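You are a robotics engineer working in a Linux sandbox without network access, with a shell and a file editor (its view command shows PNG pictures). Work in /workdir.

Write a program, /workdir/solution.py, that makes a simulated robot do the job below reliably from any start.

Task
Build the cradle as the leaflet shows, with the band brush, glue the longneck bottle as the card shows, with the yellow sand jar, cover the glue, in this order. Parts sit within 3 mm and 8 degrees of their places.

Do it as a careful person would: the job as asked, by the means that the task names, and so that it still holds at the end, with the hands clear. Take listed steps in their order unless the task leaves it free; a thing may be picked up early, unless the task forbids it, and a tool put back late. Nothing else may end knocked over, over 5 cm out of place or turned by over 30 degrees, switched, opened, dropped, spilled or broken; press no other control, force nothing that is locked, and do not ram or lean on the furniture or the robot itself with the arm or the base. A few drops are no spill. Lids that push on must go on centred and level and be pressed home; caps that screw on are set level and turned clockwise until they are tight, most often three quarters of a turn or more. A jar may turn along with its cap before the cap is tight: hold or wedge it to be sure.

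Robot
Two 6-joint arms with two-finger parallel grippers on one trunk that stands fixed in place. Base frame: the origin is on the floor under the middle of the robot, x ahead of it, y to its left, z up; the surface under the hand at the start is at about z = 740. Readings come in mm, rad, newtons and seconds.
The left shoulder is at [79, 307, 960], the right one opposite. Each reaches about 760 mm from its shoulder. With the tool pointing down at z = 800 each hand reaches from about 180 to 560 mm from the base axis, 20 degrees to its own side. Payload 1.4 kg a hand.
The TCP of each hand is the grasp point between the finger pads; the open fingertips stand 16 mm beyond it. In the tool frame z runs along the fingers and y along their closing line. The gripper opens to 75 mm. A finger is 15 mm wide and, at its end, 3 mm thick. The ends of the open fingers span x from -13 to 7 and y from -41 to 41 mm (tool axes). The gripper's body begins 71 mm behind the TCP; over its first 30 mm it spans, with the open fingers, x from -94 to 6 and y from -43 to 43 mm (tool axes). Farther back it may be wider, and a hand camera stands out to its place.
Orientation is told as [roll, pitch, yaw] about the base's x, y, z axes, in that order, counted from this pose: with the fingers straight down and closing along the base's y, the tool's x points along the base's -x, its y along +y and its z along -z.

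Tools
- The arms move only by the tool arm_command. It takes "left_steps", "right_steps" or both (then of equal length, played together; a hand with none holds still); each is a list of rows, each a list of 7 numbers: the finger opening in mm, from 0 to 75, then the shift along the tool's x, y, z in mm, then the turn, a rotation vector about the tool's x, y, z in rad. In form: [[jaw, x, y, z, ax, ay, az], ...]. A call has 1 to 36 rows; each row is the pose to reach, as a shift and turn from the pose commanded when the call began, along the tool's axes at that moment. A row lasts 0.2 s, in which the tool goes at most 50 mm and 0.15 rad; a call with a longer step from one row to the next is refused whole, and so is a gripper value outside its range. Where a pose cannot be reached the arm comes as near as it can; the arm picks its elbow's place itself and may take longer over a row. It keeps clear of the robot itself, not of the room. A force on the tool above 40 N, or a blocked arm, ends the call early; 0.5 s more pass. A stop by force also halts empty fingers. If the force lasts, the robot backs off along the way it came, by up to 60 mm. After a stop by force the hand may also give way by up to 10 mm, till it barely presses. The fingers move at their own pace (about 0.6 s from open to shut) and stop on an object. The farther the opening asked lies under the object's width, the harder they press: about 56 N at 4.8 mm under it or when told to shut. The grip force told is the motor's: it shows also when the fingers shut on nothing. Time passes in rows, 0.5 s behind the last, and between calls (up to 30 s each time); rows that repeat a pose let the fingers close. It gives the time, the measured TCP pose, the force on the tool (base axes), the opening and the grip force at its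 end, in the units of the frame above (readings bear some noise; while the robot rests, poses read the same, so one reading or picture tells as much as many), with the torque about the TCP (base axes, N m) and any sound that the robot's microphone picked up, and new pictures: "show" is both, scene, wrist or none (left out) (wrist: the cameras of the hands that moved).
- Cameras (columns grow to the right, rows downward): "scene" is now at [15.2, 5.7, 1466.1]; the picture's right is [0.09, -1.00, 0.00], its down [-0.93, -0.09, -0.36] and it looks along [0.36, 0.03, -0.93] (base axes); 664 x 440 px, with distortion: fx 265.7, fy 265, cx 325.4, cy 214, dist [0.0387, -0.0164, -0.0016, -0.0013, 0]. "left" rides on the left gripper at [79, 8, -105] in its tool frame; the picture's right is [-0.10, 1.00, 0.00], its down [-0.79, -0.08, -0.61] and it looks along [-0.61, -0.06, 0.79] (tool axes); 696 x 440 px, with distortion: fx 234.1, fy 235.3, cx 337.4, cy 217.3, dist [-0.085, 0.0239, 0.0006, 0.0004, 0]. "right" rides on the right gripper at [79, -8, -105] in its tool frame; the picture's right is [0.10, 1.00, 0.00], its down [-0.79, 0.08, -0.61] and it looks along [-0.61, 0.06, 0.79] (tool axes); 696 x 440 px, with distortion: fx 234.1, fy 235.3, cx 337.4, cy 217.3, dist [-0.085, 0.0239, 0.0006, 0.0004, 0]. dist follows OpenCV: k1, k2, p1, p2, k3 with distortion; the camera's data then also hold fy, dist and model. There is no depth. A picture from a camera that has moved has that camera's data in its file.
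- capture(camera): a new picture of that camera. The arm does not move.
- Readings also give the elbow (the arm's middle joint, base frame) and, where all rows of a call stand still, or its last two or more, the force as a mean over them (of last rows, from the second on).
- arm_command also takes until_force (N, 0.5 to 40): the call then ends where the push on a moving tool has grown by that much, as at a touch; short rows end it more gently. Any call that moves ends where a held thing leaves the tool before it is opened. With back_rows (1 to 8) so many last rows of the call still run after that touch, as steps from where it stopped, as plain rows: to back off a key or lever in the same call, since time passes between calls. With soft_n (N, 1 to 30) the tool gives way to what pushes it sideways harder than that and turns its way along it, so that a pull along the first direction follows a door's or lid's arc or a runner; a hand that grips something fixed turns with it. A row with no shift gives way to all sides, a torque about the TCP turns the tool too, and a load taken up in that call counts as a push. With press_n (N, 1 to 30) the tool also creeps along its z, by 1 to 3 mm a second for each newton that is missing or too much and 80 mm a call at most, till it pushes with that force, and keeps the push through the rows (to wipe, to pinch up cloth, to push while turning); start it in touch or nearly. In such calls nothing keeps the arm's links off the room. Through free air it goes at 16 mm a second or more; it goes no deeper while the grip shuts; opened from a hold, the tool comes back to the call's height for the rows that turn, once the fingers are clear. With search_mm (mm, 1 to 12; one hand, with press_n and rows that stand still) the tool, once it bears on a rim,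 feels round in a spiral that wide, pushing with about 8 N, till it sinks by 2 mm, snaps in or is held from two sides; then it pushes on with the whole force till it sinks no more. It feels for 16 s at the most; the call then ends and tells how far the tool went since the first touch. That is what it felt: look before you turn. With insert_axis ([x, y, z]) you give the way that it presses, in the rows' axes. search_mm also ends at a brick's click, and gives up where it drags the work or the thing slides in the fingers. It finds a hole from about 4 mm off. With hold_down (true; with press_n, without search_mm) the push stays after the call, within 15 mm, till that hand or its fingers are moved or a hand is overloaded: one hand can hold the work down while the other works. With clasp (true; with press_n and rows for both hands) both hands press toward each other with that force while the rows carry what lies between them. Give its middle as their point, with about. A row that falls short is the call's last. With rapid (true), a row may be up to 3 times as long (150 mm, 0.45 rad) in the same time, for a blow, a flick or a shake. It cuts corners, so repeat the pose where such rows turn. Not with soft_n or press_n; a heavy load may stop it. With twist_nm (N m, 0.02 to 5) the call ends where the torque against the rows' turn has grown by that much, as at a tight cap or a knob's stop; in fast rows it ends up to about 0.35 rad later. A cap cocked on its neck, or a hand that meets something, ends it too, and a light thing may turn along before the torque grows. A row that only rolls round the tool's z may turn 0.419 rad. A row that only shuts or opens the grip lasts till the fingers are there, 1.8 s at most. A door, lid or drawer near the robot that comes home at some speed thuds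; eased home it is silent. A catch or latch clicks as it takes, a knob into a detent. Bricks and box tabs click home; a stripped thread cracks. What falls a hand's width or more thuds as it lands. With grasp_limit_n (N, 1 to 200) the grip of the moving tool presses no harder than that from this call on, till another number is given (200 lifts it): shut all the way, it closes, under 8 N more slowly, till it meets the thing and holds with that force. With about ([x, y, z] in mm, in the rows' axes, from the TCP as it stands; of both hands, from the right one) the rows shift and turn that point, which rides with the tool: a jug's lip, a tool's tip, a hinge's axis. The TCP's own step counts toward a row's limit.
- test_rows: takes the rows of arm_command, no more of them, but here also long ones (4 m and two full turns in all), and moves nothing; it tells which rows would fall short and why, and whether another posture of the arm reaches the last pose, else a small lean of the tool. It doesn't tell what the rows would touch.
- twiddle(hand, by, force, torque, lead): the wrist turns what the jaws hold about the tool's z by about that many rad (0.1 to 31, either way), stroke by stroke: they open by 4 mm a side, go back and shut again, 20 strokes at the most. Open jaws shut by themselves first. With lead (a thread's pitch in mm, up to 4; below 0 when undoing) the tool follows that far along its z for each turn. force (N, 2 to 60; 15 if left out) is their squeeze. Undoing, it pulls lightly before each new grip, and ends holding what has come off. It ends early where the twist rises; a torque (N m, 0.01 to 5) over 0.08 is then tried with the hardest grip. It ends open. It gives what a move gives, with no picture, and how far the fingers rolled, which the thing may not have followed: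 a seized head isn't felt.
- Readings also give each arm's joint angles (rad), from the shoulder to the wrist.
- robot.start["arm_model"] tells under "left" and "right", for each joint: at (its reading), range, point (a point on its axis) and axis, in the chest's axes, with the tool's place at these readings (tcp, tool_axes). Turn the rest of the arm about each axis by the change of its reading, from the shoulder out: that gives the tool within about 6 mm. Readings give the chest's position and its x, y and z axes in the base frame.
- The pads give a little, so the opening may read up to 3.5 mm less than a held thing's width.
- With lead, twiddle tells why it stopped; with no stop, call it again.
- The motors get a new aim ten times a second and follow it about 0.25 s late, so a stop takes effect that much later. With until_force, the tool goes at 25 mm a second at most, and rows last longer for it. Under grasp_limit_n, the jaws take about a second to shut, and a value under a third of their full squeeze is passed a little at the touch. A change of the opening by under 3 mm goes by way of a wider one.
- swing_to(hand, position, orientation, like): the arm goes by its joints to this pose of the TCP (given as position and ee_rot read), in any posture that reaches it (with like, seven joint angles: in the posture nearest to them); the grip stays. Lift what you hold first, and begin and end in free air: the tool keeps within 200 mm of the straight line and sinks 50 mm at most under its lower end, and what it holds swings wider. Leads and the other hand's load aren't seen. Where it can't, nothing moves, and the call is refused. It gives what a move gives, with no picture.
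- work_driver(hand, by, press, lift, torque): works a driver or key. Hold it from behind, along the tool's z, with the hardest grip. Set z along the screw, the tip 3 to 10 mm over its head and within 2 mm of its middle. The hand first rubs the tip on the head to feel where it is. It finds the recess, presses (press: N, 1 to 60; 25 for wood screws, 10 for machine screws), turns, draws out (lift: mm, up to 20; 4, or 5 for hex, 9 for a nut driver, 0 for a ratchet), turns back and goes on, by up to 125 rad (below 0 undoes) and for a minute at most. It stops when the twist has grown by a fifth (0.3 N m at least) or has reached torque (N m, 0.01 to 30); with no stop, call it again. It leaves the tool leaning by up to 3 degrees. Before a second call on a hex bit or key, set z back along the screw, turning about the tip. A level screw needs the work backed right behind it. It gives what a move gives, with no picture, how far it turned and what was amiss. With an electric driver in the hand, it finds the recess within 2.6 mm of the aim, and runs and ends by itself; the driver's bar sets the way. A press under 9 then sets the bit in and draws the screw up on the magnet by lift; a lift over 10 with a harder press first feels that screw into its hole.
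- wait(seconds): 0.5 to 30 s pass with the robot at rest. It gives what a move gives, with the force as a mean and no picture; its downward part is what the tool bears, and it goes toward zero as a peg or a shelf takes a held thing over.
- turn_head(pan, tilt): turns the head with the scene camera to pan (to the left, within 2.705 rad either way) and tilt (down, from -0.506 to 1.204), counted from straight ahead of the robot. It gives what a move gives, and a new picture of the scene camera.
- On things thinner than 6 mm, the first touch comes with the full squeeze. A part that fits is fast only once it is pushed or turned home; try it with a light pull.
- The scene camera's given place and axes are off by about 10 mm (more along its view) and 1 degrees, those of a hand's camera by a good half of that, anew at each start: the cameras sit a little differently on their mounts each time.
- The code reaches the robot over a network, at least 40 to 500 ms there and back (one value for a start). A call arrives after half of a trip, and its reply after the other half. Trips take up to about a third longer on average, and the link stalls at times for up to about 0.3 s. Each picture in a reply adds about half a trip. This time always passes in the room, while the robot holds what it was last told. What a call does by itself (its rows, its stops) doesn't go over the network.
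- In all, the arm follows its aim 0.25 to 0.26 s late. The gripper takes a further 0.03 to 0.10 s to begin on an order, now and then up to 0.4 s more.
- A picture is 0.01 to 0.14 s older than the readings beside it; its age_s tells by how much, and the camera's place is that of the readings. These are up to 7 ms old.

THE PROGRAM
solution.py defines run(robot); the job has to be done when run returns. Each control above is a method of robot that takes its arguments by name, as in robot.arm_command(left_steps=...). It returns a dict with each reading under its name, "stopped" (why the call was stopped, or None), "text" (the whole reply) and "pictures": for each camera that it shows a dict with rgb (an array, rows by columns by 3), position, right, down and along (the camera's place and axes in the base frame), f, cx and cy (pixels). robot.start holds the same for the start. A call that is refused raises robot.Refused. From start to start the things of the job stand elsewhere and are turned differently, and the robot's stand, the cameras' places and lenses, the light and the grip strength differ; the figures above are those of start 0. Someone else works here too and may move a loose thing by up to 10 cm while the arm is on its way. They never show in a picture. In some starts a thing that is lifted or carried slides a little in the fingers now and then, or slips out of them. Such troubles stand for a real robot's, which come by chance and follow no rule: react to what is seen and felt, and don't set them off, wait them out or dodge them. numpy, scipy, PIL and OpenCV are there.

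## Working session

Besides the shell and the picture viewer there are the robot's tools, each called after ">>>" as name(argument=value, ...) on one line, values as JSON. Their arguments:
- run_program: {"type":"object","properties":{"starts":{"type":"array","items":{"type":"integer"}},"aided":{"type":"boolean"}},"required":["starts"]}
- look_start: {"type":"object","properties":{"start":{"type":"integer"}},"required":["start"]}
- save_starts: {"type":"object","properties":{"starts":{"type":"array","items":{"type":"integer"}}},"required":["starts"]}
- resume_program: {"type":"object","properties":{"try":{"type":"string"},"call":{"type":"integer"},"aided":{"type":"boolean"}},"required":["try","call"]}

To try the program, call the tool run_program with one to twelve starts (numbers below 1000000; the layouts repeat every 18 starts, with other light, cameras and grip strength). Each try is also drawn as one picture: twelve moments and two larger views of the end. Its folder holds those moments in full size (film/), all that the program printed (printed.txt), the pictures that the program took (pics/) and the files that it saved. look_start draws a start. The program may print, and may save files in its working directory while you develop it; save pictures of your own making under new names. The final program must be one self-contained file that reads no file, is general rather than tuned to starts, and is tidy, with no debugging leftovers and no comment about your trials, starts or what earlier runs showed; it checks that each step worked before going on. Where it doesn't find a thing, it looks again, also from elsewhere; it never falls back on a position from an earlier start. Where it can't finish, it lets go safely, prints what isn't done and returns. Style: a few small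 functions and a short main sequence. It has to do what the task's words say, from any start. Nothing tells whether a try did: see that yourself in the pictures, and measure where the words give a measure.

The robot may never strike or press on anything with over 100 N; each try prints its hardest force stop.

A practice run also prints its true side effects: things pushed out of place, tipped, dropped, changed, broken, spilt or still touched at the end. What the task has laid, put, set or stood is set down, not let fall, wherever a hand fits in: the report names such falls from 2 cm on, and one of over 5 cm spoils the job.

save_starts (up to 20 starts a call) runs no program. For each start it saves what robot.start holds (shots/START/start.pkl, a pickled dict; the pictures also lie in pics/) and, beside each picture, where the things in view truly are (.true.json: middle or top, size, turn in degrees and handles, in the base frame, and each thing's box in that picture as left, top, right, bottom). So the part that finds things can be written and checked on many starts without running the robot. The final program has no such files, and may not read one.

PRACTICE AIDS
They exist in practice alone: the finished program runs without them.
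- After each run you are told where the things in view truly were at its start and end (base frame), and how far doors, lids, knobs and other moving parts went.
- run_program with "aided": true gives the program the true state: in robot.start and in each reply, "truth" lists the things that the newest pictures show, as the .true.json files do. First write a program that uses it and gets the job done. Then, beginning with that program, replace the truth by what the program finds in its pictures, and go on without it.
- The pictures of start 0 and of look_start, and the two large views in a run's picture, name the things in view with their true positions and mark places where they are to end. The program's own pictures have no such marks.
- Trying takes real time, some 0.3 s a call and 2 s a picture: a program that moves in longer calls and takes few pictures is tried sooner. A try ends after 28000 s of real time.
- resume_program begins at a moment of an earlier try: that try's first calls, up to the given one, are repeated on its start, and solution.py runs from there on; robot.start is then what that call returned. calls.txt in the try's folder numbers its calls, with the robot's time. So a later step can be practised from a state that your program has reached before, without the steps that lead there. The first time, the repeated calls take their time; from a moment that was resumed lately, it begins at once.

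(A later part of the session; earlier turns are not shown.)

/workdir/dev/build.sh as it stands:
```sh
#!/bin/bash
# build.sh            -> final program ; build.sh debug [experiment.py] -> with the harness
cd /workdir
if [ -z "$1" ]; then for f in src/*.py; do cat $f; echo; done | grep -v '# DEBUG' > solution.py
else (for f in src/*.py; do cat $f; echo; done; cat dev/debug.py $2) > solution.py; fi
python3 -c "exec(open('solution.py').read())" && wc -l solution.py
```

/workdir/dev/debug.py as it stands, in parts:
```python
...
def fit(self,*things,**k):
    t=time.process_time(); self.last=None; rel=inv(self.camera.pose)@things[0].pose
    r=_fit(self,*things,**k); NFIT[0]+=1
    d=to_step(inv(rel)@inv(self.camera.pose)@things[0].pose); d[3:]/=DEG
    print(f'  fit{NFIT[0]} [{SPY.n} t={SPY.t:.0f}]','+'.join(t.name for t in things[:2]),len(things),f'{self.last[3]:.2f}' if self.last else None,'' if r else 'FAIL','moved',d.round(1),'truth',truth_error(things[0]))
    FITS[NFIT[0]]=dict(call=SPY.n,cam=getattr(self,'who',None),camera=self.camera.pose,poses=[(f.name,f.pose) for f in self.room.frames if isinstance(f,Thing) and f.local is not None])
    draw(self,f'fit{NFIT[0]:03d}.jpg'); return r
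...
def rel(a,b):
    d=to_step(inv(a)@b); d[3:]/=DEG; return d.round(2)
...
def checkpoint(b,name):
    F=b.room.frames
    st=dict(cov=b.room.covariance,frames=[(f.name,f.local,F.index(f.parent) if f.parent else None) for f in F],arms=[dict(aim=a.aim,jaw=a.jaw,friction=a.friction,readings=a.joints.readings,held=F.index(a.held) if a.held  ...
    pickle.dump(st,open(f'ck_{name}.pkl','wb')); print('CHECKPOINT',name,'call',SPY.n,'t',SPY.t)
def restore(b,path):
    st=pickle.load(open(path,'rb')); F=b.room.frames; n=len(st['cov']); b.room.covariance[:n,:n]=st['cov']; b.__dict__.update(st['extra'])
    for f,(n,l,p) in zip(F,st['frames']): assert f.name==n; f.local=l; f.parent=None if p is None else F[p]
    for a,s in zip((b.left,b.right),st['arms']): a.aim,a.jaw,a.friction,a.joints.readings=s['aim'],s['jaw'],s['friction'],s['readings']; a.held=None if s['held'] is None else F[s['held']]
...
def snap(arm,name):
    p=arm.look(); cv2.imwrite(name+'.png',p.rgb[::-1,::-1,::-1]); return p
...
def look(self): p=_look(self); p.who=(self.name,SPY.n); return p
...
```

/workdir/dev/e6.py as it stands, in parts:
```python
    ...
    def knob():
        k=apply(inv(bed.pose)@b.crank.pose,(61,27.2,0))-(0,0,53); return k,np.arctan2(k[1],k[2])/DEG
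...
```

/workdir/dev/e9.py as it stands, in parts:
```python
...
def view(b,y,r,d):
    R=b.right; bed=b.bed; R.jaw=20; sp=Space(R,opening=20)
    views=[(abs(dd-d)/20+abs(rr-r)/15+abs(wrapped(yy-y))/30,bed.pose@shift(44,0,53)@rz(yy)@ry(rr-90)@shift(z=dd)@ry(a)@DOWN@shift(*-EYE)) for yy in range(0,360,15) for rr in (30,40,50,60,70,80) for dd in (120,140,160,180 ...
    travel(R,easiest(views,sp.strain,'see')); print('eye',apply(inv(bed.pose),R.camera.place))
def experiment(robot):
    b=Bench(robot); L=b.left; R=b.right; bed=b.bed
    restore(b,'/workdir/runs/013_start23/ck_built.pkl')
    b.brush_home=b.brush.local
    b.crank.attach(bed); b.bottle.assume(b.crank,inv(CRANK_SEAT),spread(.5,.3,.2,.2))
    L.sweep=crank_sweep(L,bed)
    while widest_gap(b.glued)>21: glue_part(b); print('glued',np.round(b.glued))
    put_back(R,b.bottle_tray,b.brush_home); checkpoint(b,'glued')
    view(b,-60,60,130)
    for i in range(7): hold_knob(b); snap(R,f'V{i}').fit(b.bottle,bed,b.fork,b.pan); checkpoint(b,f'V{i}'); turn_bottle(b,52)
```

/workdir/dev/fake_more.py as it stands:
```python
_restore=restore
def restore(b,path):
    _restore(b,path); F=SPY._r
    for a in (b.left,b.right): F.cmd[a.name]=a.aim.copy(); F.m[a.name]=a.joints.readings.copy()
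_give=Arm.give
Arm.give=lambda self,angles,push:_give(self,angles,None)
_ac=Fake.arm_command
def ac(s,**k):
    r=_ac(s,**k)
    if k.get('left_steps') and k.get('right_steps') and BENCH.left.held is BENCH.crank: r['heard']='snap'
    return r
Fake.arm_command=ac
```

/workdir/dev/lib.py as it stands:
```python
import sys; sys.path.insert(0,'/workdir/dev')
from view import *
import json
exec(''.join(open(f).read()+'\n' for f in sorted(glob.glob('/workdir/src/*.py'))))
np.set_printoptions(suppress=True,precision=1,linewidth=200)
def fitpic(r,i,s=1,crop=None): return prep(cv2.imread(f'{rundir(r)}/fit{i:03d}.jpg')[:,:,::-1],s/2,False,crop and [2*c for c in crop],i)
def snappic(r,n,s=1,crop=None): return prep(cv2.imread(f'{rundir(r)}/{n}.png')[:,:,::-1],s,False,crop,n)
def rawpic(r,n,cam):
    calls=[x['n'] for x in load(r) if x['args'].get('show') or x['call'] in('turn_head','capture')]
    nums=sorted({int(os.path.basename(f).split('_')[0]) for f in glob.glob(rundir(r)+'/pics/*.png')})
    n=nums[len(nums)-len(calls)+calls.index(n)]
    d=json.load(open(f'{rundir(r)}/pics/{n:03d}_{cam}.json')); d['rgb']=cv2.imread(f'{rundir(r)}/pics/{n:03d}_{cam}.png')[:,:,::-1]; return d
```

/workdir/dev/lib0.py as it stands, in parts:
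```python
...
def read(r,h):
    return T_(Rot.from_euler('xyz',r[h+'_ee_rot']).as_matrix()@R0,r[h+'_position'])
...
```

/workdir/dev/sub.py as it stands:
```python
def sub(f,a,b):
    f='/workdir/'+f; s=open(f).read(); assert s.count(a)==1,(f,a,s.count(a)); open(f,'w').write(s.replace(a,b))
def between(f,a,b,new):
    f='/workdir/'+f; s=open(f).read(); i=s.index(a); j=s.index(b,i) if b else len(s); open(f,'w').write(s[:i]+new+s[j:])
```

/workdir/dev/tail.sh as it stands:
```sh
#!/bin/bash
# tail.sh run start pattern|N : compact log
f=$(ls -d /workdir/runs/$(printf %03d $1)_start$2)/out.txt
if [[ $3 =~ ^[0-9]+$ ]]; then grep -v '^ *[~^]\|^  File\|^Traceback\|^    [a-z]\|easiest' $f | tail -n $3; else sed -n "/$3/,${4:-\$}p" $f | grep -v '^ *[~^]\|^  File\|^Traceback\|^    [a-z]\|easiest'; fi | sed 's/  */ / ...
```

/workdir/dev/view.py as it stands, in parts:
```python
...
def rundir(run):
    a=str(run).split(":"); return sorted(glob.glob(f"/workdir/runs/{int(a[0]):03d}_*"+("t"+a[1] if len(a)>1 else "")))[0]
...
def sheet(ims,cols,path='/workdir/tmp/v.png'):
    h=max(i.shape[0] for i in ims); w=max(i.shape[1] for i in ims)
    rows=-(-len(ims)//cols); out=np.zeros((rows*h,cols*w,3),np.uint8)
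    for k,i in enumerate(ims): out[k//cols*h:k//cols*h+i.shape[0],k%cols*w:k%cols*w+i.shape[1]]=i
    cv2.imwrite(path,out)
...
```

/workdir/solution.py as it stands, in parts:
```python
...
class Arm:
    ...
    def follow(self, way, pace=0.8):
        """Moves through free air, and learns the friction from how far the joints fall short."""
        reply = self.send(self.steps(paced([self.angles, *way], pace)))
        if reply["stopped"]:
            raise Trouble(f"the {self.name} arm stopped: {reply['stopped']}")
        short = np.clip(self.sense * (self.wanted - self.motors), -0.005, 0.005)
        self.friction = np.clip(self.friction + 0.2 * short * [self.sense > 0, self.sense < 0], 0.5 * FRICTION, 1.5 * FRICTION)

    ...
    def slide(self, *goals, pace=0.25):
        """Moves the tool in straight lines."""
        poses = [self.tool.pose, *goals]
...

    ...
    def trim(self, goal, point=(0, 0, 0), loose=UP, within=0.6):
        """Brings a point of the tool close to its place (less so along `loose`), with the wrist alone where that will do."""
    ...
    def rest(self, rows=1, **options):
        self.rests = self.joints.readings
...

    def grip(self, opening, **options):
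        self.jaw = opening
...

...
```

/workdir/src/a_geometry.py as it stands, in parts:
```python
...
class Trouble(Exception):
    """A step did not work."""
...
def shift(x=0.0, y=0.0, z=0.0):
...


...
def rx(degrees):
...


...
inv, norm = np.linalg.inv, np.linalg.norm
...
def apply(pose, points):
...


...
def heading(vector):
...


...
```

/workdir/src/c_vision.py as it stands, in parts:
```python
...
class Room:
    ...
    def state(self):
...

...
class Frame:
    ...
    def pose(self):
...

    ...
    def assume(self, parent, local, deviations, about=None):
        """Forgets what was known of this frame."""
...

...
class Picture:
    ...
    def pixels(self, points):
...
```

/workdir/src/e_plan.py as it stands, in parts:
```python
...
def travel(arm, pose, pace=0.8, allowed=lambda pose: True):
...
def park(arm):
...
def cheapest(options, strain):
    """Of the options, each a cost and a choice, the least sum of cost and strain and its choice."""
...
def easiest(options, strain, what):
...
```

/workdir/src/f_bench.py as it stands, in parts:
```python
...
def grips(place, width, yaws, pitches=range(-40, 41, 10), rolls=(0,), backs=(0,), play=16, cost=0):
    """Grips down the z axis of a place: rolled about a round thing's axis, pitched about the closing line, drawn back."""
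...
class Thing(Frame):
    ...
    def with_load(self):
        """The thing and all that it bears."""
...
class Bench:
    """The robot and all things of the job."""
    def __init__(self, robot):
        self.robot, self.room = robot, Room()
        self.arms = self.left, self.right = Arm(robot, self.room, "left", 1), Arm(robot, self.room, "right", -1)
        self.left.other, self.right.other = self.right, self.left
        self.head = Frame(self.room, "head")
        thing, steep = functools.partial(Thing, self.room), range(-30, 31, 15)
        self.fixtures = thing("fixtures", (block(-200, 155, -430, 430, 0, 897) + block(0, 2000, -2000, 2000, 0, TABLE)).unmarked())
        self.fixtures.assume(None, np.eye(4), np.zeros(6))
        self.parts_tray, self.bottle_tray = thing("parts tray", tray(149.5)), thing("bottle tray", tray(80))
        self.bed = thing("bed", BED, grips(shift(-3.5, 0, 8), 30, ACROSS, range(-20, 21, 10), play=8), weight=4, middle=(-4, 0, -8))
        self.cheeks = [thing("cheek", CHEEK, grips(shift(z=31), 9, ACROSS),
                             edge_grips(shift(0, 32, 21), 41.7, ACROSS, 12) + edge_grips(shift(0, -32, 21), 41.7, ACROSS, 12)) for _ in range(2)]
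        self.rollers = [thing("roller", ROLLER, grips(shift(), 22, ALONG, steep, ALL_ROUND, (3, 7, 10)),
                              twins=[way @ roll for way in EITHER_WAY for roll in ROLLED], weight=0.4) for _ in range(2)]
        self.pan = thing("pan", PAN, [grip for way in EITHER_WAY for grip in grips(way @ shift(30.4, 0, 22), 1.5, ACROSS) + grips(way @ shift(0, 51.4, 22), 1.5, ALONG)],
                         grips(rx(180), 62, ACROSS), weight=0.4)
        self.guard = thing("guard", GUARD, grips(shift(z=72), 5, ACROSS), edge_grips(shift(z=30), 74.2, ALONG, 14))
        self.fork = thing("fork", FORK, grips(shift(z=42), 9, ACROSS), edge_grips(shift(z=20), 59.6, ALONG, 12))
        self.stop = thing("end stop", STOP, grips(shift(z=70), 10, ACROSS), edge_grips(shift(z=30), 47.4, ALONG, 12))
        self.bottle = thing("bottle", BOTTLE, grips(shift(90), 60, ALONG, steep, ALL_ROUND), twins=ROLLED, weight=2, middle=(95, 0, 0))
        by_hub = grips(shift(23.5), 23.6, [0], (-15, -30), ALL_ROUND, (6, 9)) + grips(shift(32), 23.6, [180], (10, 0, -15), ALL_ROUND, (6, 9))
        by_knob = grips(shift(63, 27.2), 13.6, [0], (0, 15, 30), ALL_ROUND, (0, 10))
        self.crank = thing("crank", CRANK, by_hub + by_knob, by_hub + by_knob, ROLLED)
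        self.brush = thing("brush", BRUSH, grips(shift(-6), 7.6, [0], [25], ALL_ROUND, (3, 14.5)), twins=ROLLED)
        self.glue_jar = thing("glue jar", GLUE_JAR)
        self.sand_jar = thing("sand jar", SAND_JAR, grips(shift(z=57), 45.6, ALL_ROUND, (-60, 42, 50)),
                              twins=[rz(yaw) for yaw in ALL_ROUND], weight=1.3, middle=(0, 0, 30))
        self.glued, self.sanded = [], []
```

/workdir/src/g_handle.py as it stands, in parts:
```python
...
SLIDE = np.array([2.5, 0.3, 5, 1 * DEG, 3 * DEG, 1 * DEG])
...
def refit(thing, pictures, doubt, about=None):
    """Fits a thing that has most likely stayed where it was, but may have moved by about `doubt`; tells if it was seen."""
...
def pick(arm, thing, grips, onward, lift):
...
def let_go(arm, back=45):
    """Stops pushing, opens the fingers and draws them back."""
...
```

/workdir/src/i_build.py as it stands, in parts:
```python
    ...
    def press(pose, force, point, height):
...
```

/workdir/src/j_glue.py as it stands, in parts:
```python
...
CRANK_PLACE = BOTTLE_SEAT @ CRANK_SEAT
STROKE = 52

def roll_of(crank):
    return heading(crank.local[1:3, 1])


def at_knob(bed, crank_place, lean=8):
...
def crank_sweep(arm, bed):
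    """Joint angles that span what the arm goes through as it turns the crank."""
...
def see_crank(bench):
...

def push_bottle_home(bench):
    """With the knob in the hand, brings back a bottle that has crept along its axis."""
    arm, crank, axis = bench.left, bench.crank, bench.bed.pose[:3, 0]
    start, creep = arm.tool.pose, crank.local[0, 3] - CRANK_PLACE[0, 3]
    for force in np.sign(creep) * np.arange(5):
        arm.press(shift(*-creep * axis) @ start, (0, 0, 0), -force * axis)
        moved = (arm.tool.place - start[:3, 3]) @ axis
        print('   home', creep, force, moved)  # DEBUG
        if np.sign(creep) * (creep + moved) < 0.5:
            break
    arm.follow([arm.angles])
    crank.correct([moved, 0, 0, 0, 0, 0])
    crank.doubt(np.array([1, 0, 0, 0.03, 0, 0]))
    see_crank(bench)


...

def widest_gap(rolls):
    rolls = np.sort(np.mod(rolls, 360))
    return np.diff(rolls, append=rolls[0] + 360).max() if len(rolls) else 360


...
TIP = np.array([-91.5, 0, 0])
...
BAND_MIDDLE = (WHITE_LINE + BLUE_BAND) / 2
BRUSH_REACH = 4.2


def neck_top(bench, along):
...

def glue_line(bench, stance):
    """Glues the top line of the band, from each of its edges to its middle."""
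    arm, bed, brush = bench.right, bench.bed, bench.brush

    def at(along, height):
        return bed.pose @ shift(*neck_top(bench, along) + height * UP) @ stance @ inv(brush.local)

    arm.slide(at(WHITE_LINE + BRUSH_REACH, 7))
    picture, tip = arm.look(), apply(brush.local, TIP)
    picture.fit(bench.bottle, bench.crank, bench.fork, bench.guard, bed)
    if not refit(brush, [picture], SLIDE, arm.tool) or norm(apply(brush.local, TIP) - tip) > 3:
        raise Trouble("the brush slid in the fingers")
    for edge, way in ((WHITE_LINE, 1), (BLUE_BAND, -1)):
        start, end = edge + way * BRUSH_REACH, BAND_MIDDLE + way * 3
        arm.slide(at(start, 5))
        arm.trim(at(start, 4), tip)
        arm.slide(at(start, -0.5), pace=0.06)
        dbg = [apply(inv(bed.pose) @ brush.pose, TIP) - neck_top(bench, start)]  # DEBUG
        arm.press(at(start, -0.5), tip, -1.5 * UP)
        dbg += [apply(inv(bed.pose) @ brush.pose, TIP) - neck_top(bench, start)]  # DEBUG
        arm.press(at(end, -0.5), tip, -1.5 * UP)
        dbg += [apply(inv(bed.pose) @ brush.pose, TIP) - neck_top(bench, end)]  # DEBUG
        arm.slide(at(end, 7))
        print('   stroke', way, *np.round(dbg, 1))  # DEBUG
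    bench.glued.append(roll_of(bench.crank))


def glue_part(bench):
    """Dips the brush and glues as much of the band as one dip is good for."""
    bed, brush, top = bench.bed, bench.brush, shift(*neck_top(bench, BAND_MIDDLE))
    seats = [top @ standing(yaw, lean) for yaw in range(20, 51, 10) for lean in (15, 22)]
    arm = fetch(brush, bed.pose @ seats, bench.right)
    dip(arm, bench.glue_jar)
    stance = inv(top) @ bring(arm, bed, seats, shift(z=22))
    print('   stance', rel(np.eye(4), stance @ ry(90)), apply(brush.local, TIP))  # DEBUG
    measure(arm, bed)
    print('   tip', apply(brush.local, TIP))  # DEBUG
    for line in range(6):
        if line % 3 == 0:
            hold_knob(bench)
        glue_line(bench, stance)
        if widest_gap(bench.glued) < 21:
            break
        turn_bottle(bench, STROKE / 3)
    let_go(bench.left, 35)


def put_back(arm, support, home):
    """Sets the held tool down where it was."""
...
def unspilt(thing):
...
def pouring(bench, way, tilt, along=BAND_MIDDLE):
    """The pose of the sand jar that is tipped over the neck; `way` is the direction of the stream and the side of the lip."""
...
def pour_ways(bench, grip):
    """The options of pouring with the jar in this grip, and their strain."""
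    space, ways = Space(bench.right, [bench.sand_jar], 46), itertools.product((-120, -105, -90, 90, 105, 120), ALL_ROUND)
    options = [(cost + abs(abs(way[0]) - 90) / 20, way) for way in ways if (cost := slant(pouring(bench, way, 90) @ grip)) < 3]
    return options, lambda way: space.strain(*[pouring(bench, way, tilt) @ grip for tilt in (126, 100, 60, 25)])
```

View /workdir/tmp/v.png

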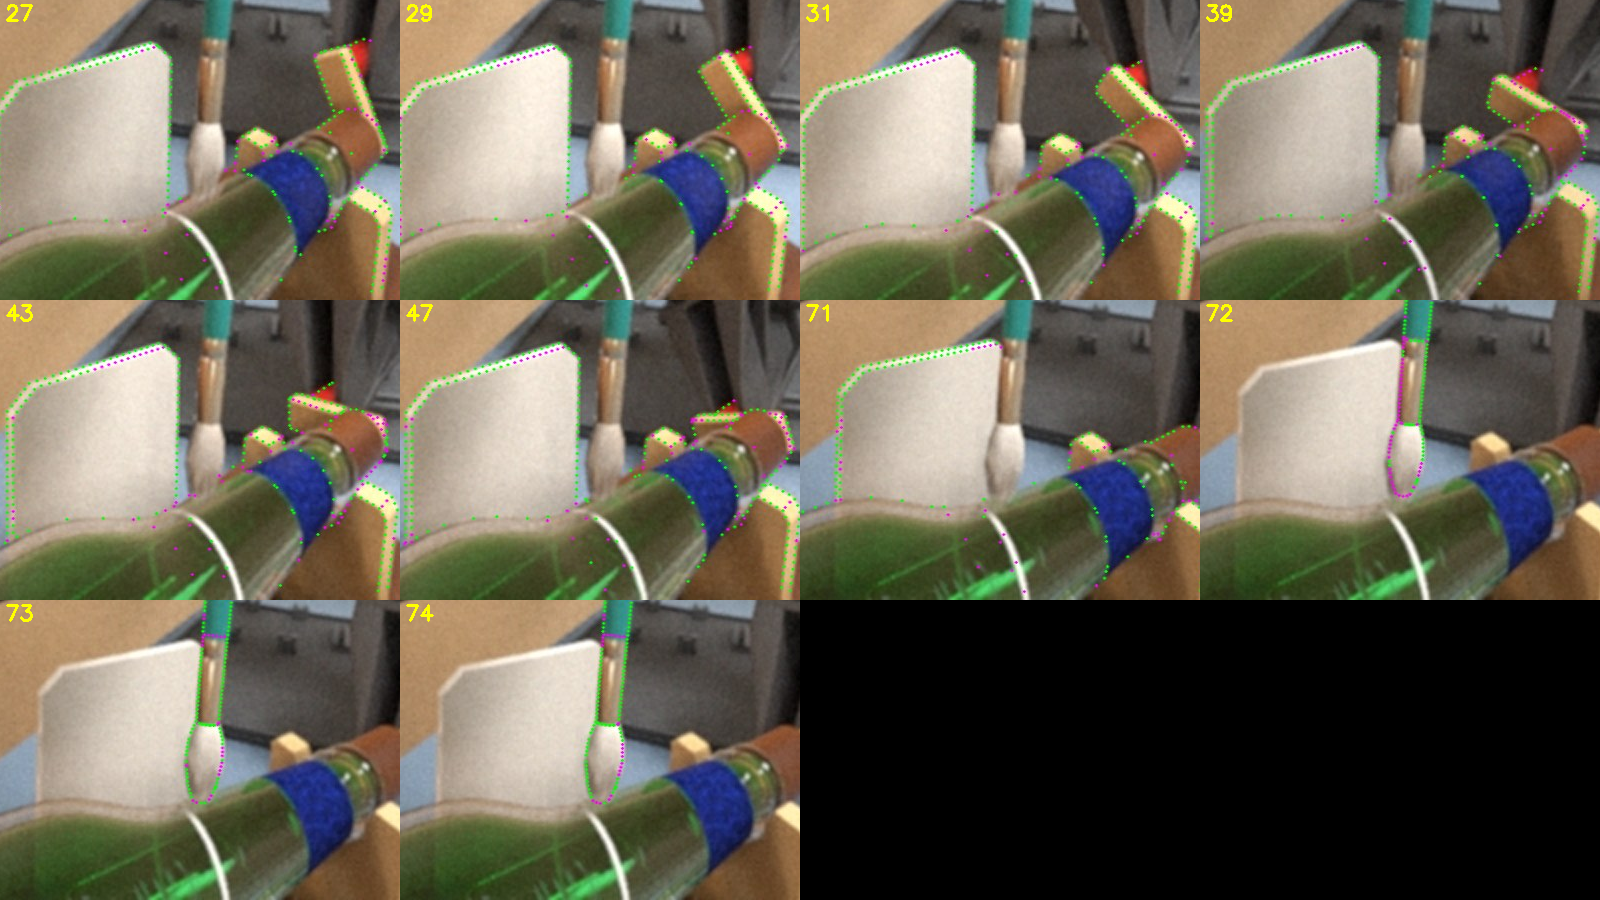

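```bash
cd /workdir && python3 - <<'E'
exec(open('dev/sub.py').read())
between('src/j_glue.py','def push_bottle_home','def widest_gap','''def follow_knob(bench):
    """Places the crank by the hand that holds its knob."""
    place = inv(bench.bed.pose) @ bench.left.tool.pose @ inv(bench.knob_grip)
    bench.crank.assume(bench.bed, shift(place[0, 3], 0, CRANK_PLACE[2, 3]) @ rx(roll_of(place)), (1, 0.4, 0.4, 0.08, 0.005, 0.005))
    print('   follow', rel(CRANK_PLACE, place))  # DEBUG
    return place[0, 3] - CRANK_PLACE[0, 3]


def hold_knob(bench):
    """Pinches the crank's knob with the hand rolled back for a stroke, and pushes back a bottle that has crept."""
    arm, bed, crank = bench.left, bench.bed, bench.crank
    if arm.jaw > 0:
        arm.jaw = 32
        travel(arm, at_knob(bed, crank.local) @ shift(z=-35))
        see_crank(bench)
    arm.grip(26)
    arm.slide(at_knob(bed, crank.local), pace=0.6)
    see_crank(bench)
    arm.trim(at_knob(bed, crank.local), loose=arm.tool.pose[:3, 2], within=0.9)
    arm.grip(0, grasp_limit_n=15)
    if abs(arm.opening - 13) > 3:
        raise Trouble("missed the crank's knob")
    bench.knob_grip = inv(crank.pose) @ arm.tool.pose
    if follow_knob(bench) > 1.5:
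        home = bed.pose @ CRANK_PLACE @ rx(roll_of(crank.local)) @ bench.knob_grip
        for force in (1, 2, 3, 4):
            arm.press(home, (0, 0, 0), -force * bed.pose[:3, 0])
            if follow_knob(bench) < 0.3:
                break
        arm.follow([arm.angles])


def turn_bottle(bench, angle):
    """Rolls the hand that holds the knob about the bottle's axis."""
    rolls = roll_of(bench.crank.local) - np.linspace(0, angle, 7)[1:]
    bench.left.slide(*[bench.bed.pose @ CRANK_PLACE @ rx(roll) @ bench.knob_grip for roll in rolls], pace=0.5)
    follow_knob(bench)


''')
sub('src/j_glue.py','''def roll_of(crank):
    return heading(crank.local[1:3, 1])''','''def roll_of(pose):
    return heading(pose[1:3, 1])''')
sub('src/j_glue.py','roll_of(bench.crank))','roll_of(bench.crank.local))')
sub('src/j_glue.py','''    if not refit(brush, [picture], SLIDE, arm.tool) or norm(apply(brush.local, TIP) - tip) > 3:
        raise Trouble("the brush slid in the fingers")
''','''    if has_slid(arm, picture):
        raise Trouble("the brush slid in the fingers")
''')
sub('src/j_glue.py','def glue_line','''def has_slid(arm, picture):
    thing, known = arm.held, arm.tool.room.state()
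    before = picture.pixels(apply(thing.pose, thing.solid.points))
    seen = refit(thing, [picture], SLIDE, arm.tool)
    moved = norm(picture.pixels(apply(thing.pose, thing.solid.points)) - before, axis=1)
    print('   slid', moved[:8].mean())  # DEBUG
    thing.room.restore(known)
    return not seen or moved[:8].mean() > 4


def glue_line''')
sub('src/j_glue.py','range(20, 51, 10) for lean','range(-50, -19, 10) for lean')
sub('src/j_glue.py','BAND_MIDDLE + way * 3','BAND_MIDDLE + way * 7')
sub('src/f_bench.py','self.glued, self.sanded = [], []','self.knob_grip, self.glued, self.sanded = None, [], []')
sub('dev/debug.py','(np.ndarray,float,int))})','(np.ndarray,float,int)) or k in("glued","sanded")})')
E
dev/build.sh debug dev/e9.py && time python3 dev/fake.py 5 | tail -3
```

```text
1524 solution.py
CHECKPOINT V6 call 421 t 694.5500000000019
   follow [ 0.38 -0.54  1.54 66.37 -0.12  0.08]
END calls 422 t 698.5000000000019 cpu 6
real	0m5.896s
user	0m6.294s
sys	0m0.077s
```

>>> resume_program(try="013_start23", call=332, aided=true)

```text
start 23: the program ran to its end; ended at 1682 s after 571 calls; force stops 0; side effects: cradle crank is still touched; picture: runs/025_start23/film.png
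truly, at the start (base frame, mm): cradle bed middle [387.0, 42.0, 748.0], turned 87.0 degrees; roller cheek middle [489.0, 447.0, 767.0], turned -87.0 degrees; roller cheek middle [491.0, 392.0, 767.0], turned -87.0 degrees; rubber roller middle [311.0, 406.0, 762.0], turned -48.0 degrees; rubber roller middle [365.0, 409.0, 762.0], turned -48.0 degrees; end stop middle [494.0, 337.0, 789.0], turned -87.0 degrees; neck fork middle [497.0, 277.0, 780.0], turned -87.0 degrees; catch pan middle [349.0, 278.0, 757.0], turned -87.0 degrees; sand guard middle [413.0, 411.0, 794.0], turned -87.0 degrees; longneck bottle middle [543.0, -253.0, 779.0], turned 106.0 degrees; crank cork middle [355.0, -425.0, 751.0], turned 106.0 degrees; band brush middle [470.0, -212.0, 765.0], turned 90.0 degrees; yellow sand jar middle [387.0, -175.0, 779.0], turned 75.0 degrees; glue jar middle [315.0, -280.0, 787.0], turned 110.0 degrees; cradle parts tray middle [418.0, 349.0, 761.0], turned -87.0 degrees; bottle and brush tray middle [515.0, -255.0, 761.0], turned -90.0 degrees
truly, at the end (base frame, mm): cradle bed middle [383.0, 24.0, 748.0], turned 56.0 degrees; roller cheek middle [318.0, -74.0, 767.0], turned -124.0 degrees; roller cheek middle [370.0, 4.0, 767.0], turned -124.0 degrees; rubber roller middle [324.0, -21.0, 776.0], turned 146.0 degrees; end stop middle [307.0, -89.0, 789.0], turned -124.0 degrees; neck fork middle [433.0, 98.0, 780.0], turned -123.0 degrees; catch pan middle [407.0, 59.0, 757.0], turned -124.0 degrees; sand guard middle [353.0, 96.0, 794.0], turned 56.0 degrees; longneck bottle middle [376.0, 14.0, 809.0], turned 147.0 degrees; crank cork middle [450.0, 129.0, 821.0], turned 148.0 degrees; band brush middle [470.0, -209.0, 765.0], turned 90.0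 degrees; yellow sand jar middle [387.0, -175.0, 779.0], turned 75.0 degrees; cradle parts tray middle [418.0, 349.0, 761.0], turned -87.0 degrees; bottle cradle leaflet middle [757.0, 84.0, 873.0], turned -75.0 degrees; bottle and brush tray middle [515.0, -254.0, 761.0], turned -90.0 degrees; glue jar middle [315.0, -280.0, 787.0], turned 110.0 degrees
```

```bash
cd /workdir; dev/tail.sh 25 23 2000 | grep 'follow\|^ crank\|glued\|CHECK\|tip\|brist' | cut -c1-100 | sed 's/array//g' | tail -n 75; dev/tail.sh 25 23 2000 | grep slid | cut -c6-9 | tr '\n' ' '; python3 -c "
exec(open('dev/lib.py').read())
import re
txt=open(rundir(25)+'/out.txt').read()
for w in ('1','-1'):
  S=np.array([[float(v) for v in re.sub(r'[\[\]]',' ',m).split()] for m in re.findall(r'stroke %s (.*)'%w,txt)]); print(S.mean(0),S.std(0))
L=[int(m) for m in re.findall(r'fit(\d+) .* bottle\+crank',txt)]
ims=[snappic(25,'V%d'%i,2,(240,280,440,410)) for i in range(7)]+[fitpic(25,i,2,(250,310,450,440)) for i in L[2::5]]
sheet(ims,4)
"
```

```text
 tip [77.45 0.26 36.9 ]
 crank [2.34 0.09 -0.09 -141.79 0.01 0.04] [([-12.2, 0.2, 0 ]), ([125.1, -8.5, -8 ])]
 crank [2.36 0.15 -0.13 -141.71 0.15 0.15] [([-12.2, 0.2, 0 ]), ([125.1, -8.5, -8 ])]
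 follow [2.36 0.15 -0.13 -141.71 0.15 0.15]
 follow [1.99 -0.28 -0.43 -141.92 0.03 0.04]
 follow [-0.28 -0.12 -0.34 -141.66 -0.03 0.2 ]
 follow [0.19 -1.78 -0.54 -158.69 -0.17 0.01]
 follow [1.53 -1.49 -0.77 -174.28 -0.49 -0.47]
 follow [1.57 -1.31 0.4 170.01 0.6 0.47]
 crank [3.08 0.57 -0.35 174.89 0.18 -0.13] [([-11.6, -0.6, 0 ]), ([125.4, -10.7, 0 ])]
 follow [3.08 0.57 -0.35 174.89 0.18 -0.13]
 follow [2.33 -0.33 -0.53 174.76 0.32 -0.01]
 follow [0.83 0 1.08 174.71 0.05 0 ]
 follow [-1.15 0.38 0.48 174.94 -0.29 -0.2 ]
 follow [0.07 -1.8 0.84 155.76 0.13 0.15]
 follow [1.76 -1.43 -0.57 137.91 0 0.46]
 follow [1.28 -0.7 0.93 120.18 0.16 0.44]
glued [61 43 26 6 -13 -29 -44 -59 -74 -90 -108 -124 -141 -157 -173 173 155 138.]
 bristles [155.75 136 118.75] [177.67 160.5 142.42]
 tip [77.55 0.27 36.8 ]
 crank [2.39 0.48 -0.16 122.57 0.1 -0.02] [([-12.2, 0.2, 0 ]), ([125.1, -4.9, 10 ])]
 crank [2.29 0.65 -0.16 123.06 0.15 0.09] [([-12.2, 0.2, 0 ]), ([125.1, -4.9, 10 ])]
 follow [2.29 0.65 -0.16 123.06 0.15 0.09]
 follow [2.45 0.36 -0.26 122.98 0.13 0.13]
 follow [1.46 0.55 -0.12 123.05 0.03 0.03]
 follow [0.04 0.21 0.08 123.05 -0.03 -0.09]
 follow [1.25 -2.14 0.3 103.57 0.02 0.28]
 follow [2.35 -1.45 0.44 85.51 -0.07 0.59]
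 follow [1.76 -1.13 0.77 68.38 -0.18 0.03]
 crank [2.19 0.56 -0.28 67.38 0.08 0.1 ] [([-12.2, 0.2, 0 ]), ([124.5, 6.8, 11 ])]
 follow [2.19 0.56 -0.28 67.38 0.08 0.1 ]
 follow [1.8 0.45 -0.09 67.31 0.02 0.07]
 follow [0.77 0.66 -0.01 67.38 -0.01 -0.05]
 follow [-0.08 0.41 -0.01 67.43 -0.01 -0.07]
glued [61 43 26 6 -13 -29 -44 -59 -74 -90 -108 -124 -141 -157 -173 173 155 138 121 103 85 66.]
CHECKPOINT glued call 508 t 1561.5
 crank [1.17 0.07 -0.13 66.99 0.02 -0.07] [([-13.6, 0.5, 0 ]), ([123.7, 6.2, 11 ])]
 crank [1.4 0.19 -0.19 67.27 0.08 0.04] [([-13.6, 0.5, 0 ]), ([123.7, 6.2, 11 ])]
 follow [1.4 0.19 -0.19 67.27 0.08 0.04]
CHECKPOINT V0 call 517 t 1576
 follow [1.55 -0.77 0.29 14.06 -0.12 0.17]
 crank [1.77 0.3 -0.38 10.19 0.14 0.3 ] [([-13 , -0.3, 0 ]), ([124.2, 12.6, 1 ])]
 follow [1.77 0.3 -0.38 10.19 0.14 0.3 ]
 follow [1.34 1.46 -0.08 10.61 0.11 0.22]
 follow [-0.38 0.95 0.05 10.52 0.12 -0.01]
CHECKPOINT V1 call 526 t 1593.1
 follow [0.65 -0.02 -1.13 -40.57 -0.18 0.06]
 crank [1.33 0.22 -0.22 -42.7 0.13 0.36] [([-13 , -0.3, 0 ]), ([123.6, 9.8, -9 ])]
 follow [1.33 0.22 -0.22 -42.7 0.13 0.36]
CHECKPOINT V2 call 532 t 1606.4
 follow [0.5 -0.05 -0.87 -92.47 -0.03 0.01]
 crank [1.65 -0.22 -0.13 -90.71 0 -0.03] [([-13 , -0.3, 0 ]), ([124 , 0.4, -12 ])]
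 follow [1.65 -0.22 -0.13 -90.71 0 -0.03]
 follow [1.2 -0.02 0.1 -90.69 -0.01 0.17]
 follow [1.1 0.23 0.56 -90.68 -0.01 0.17]
 follow [-0.86 0.59 0.24 -90.57 0.2 0.04]
CHECKPOINT V3 call 543 t 1625.4
 follow [1.08 -0.52 -0.39 -141.62 -0.2 0.07]
 crank [1.71 0.01 -0.34 -136.52 0.19 0.27] [([-13 , -0.3, 0 ]), ([123.7, -8.2, -9 ])]
 follow [1.71 0.01 -0.34 -136.52 0.19 0.27]
 follow [0.9 -0.89 -0.19 -136.55 -0.02 0.29]
 follow [0.23 -0.41 0.33 -136.79 -0.01 0.12]
CHECKPOINT V4 call 553 t 1644.2
 follow [1.08 -0.38 -0.07 171.27 0.52 0.09]
 crank [2.26 0.53 -0.4 178.18 0.25 -0.1 ] [([-12.2, 0.2, 0 ]), ([124.9, -9.9, -1 ])]
 follow [2.26 0.53 -0.4 178.18 0.25 -0.1 ]
 follow [2.27 -0.37 -0.41 177.85 0.16 0.13]
 follow [0.64 0.27 0.57 178.37 0.48 -0.23]
 follow [-0.93 0.04 0.41 178.26 0.01 -0.18]
CHECKPOINT V5 call 563 t 1663
 follow [0.72 -0.59 0.34 128.5 0.23 0.17]
 crank [1.2 0.47 -0.37 130.96 0.26 0.18] [([-13.6, 0.5, 0 ]), ([123.5, -6 , 8 ])]
 follow [1.2 0.47 -0.37 130.96 0.26 0.18]
CHECKPOINT V6 call 570 t 1677.3
 follow [1.23 -0.84 0.46 79.1 0.11 0.23]
 0.1  0.1  0.1  0.1  0.2  1.5  1.2  2.0  1.9  2.1  1.6  2.0  0.0  0.0  0.1  0.1  0.1  2.0  0.0  1.9  0.1  0.1 [ 2.8 -0.5  2.1  2.5 -0.4  1.7 -3.6 -3.6  1.2] [0.5 0.9 0.5 0.6 0.8 0.4 1.2 1.2 0.5]
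[ 2.5 -1.   2.4  2.4 -1.   1.9  6.1  1.7  1.9] [0.6 0.6 0.5 0.6 0.6 0.5 1.  0.6 0.5]
```

View /workdir/tmp/v.png

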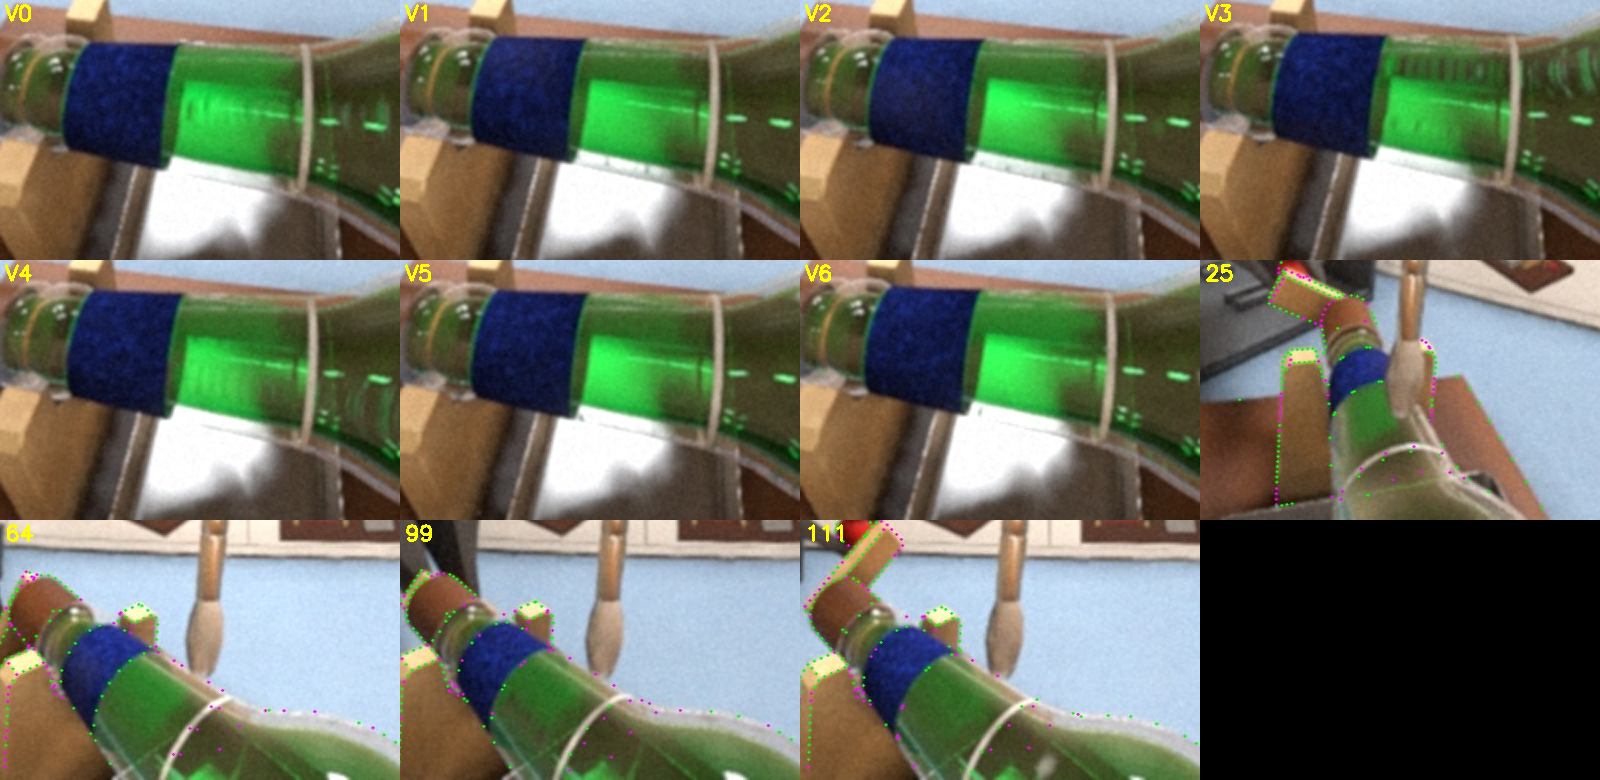

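```bash
cd /workdir && cat >> src/j_glue.py <<'E'


def pour_sand(bench):
    """Tips the jar over the band again and again, a little further each time, and turns the bottle on in between."""
    arm, jar = bench.right, bench.sand_jar
    if arm.held is not jar:
        costs = {round(grip.pose[2, 2], 2): cheapest(*pour_ways(bench, grip.pose))[0] for grip in jar.grips[:3]}
        print('   costs', costs)  # DEBUG
        pick(arm, jar, jar.grips, lambda grip: costs[round(grip.pose[2, 2], 2)] - grip.cost, 60)
    way = easiest(*pour_ways(bench, inv(jar.local)), "pour the sand")
    print('   way', way)  # DEBUG

    def at(tilt):
        return pouring(bench, way, tilt) @ inv(jar.local)

    travel(arm, at(25), 0.5, unspilt(jar))
    for tilt in TILTS[len(bench.sanded):]:
        hold_knob(bench)
        picture = arm.look()
        cv2.imwrite(f'B{len(bench.sanded)}.png', picture.rgb[::-1, ::-1, ::-1])  # DEBUG
        picture.fit(*bench.bed.with_load())
        if not refit(jar, [picture], SLIDE, arm.tool):
            raise Trouble("the sand jar is not seen in the hand")
        print('   jar', rel(np.eye(4), jar.local))  # DEBUG
        arm.slide(*map(at, np.linspace(25, tilt, 10)), pace=0.4)
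        arm.rest(5)
        snap(arm, f'P{len(bench.sanded)}')  # DEBUG
        arm.slide(*map(at, np.linspace(tilt, 25, 10)), pace=0.6)
        snap(arm, f'A{len(bench.sanded)}')  # DEBUG
        bench.sanded.append(roll_of(bench.crank.local))
        turn_bottle(bench, STROKE)
E
python3 - <<'E'
exec(open('dev/sub.py').read())
sub('src/j_glue.py','BRUSH_REACH = 4.2\n','BRUSH_REACH = 4.2\nTILTS = np.arange(108, 128, 1.4)\n')
s=open('dev/e9.py').read()
open('dev/e10.py','w').write(s[:s.index('def experiment')]+'''def experiment(robot):
    b=Bench(robot); L=b.left; R=b.right; bed=b.bed
    restore(b,'/workdir/runs/025_start23/ck_glued.pkl')
    L.sweep=crank_sweep(L,bed); b.jar_home=b.sand_jar.pose
    pour_sand(b); checkpoint(b,'poured')
    put_back(R,b.fixtures,b.jar_home)
    view(b,-60,60,130)
    for i in range(7): hold_knob(b); snap(R,f'V{i}').fit(b.bottle,bed,b.fork,b.pan); turn_bottle(b,52)
    hold_knob(b); let_go(L,35); park(L); park(R)
''')
E
dev/build.sh debug dev/e10.py && time python3 dev/fake.py 5 | grep -v 'follow\|crank\|  jar'; tail -n 3 runs/025_start23/calls.txt | cut -c1-150
```

```text
1555 solution.py
######## layout 5
   costs {np.float64(-0.5): np.float64(3.9524103619283872), np.float64(-0.74): np.float64(3.413315347032468), np.float64(-0.64): np.float64(2.916395341773047)}
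  easiest grip the sand jar 5.93
  easiest come near the sand jar -6.74
  easiest grip the sand jar 5.91
  easiest pour the sand 3.97
   way (-90, 20)
CHECKPOINT poured call 189 t 432.94999999999925
  easiest put the sand jar back 1.38
  easiest see 3.59
eye [ 40.56  67.02 160.31]
END calls 252 t 548.3999999999995 cpu 9
901 1676.2 s arm_command
902 1677.3 s arm_command
903 1681.4 s arm_command
real	0m10.756s
user	0m9.362s
sys	0m0.127s
```

```bash
cd /workdir && python3 - <<'E'
exec(open('dev/sub.py').read())
sub('src/j_glue.py','cost + abs(abs(way[0]) - 90) / 20','cost + abs(way[0] - 90) / 40')
E
dev/build.sh debug dev/e10.py && time python3 dev/fake.py 5 | grep -v 'follow\|crank\|  jar'
```

```text
1555 solution.py
######## layout 5
   costs {np.float64(-0.5): np.float64(8.077410361928386), np.float64(-0.74): np.float64(3.413315347032468), np.float64(-0.64): np.float64(2.916395341773047)}
  easiest grip the sand jar 6.72
  easiest come near the sand jar -6.61
  easiest grip the sand jar 6.81
  easiest pour the sand 3.42
   way (90, 300)
CHECKPOINT poured call 191 t 432.6499999999993
  easiest put the sand jar back 1.89
  easiest see 3.59
eye [ 40.26  67.07 159.54]
END calls 254 t 547.2999999999996 cpu 8
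real	0m7.477s
user	0m7.661s
sys	0m0.090s
```

>>> resume_program(try="025_start23", call=840, aided=true)

```text
start 23: the program ran to its end; ended at 2246 s after 305 calls; force stops 0; side effects: none; picture: runs/026_start23/film.png
truly, at the start (base frame, mm): cradle bed middle [387.0, 42.0, 748.0], turned 87.0 degrees; roller cheek middle [489.0, 447.0, 767.0], turned -87.0 degrees; roller cheek middle [491.0, 392.0, 767.0], turned -87.0 degrees; rubber roller middle [311.0, 406.0, 762.0], turned -48.0 degrees; rubber roller middle [365.0, 409.0, 762.0], turned -48.0 degrees; end stop middle [494.0, 337.0, 789.0], turned -87.0 degrees; neck fork middle [497.0, 277.0, 780.0], turned -87.0 degrees; catch pan middle [349.0, 278.0, 757.0], turned -87.0 degrees; sand guard middle [413.0, 411.0, 794.0], turned -87.0 degrees; longneck bottle middle [543.0, -253.0, 779.0], turned 106.0 degrees; crank cork middle [355.0, -425.0, 751.0], turned 106.0 degrees; band brush middle [470.0, -212.0, 765.0], turned 90.0 degrees; yellow sand jar middle [387.0, -175.0, 779.0], turned 75.0 degrees; glue jar middle [315.0, -280.0, 787.0], turned 110.0 degrees; cradle parts tray middle [418.0, 349.0, 761.0], turned -87.0 degrees; bottle and brush tray middle [515.0, -255.0, 761.0], turned -90.0 degrees
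truly, at the end (base frame, mm): cradle bed middle [383.0, 24.0, 748.0], turned 56.0 degrees; roller cheek middle [318.0, -74.0, 767.0], turned -124.0 degrees; roller cheek middle [370.0, 4.0, 767.0], turned -124.0 degrees; rubber roller middle [323.0, -22.0, 776.0], turned 146.0 degrees; rubber roller middle [364.0, -49.0, 776.0], turned -34.0 degrees; end stop middle [308.0, -89.0, 789.0], turned -124.0 degrees; neck fork middle [433.0, 98.0, 780.0], turned -124.0 degrees; catch pan middle [407.0, 59.0, 757.0], turned -124.0 degrees; sand guard middle [353.0, 96.0, 794.0], turned 56.0 degrees; longneck bottle middle [376.0, 13.0, 809.0], turned 146.0 degrees; crank cork middle [447.0, 130.0, 819.0], turned 146.0 degrees; band brush middle [470.0, -209.0, 765.0], turned 90.0 degrees; yellow sand jar middle [389.0, -164.0, 779.0], turned 75.0 degrees; glue jar middle [315.0, -280.0, 787.0], turned 110.0 degrees; cradle parts tray middle [418.0, 349.0, 761.0], turned -87.0 degrees; bottle and brush tray middle [515.0, -254.0, 761.0], turned -90.0 degrees
```

```bash
cd /workdir; dev/tail.sh 26 23 2000 | grep '^ jar\|way' | cut -c1-100 ; python3 -c "
exec(open('dev/lib.py').read())
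ims=[snappic(26,'V%d'%i,2,(240,280,440,410)) for i in range(7)]
sheet(ims,4)
sheet([snappic(26,n,.75) for n in ('B0','P0','P3','A3','P8','P14')],3,'tmp/w.png')
"
```

```text
 way (90, 300)
 jar [-37.55 -0.88 42.38 154.23 41.94 59.23]
 jar [-37.47 -0.87 42.52 154.38 41.83 59.02]
 jar [-37.4 -0.79 42.64 154.52 41.58 58.84]
 jar [-37.36 -0.67 42.78 154.55 41.53 58.65]
 jar [-37.27 -0.55 42.78 154.54 41.47 58.5 ]
 jar [-37.27 -0.43 42.92 154.54 41.42 58.33]
 jar [-37.21 -0.31 42.95 154.53 41.34 58.19]
 jar [-37.15 -0.2 42.96 154.5 41.29 58.06]
 jar [-37.11 -0.1 42.95 154.46 41.26 57.98]
 jar [-37.11 0 42.97 154.42 41.21 57.9 ]
 jar [-37.1 0.08 42.97 154.39 41.15 57.82]
 jar [-37.09 0.15 42.98 154.36 41.09 57.78]
 jar [-37.01 0.23 42.93 154.31 41.06 57.73]
 jar [-37.01 0.29 42.98 154.28 41.04 57.67]
 jar [-37.02 0.35 43.01 154.25 41.01 57.62]
```

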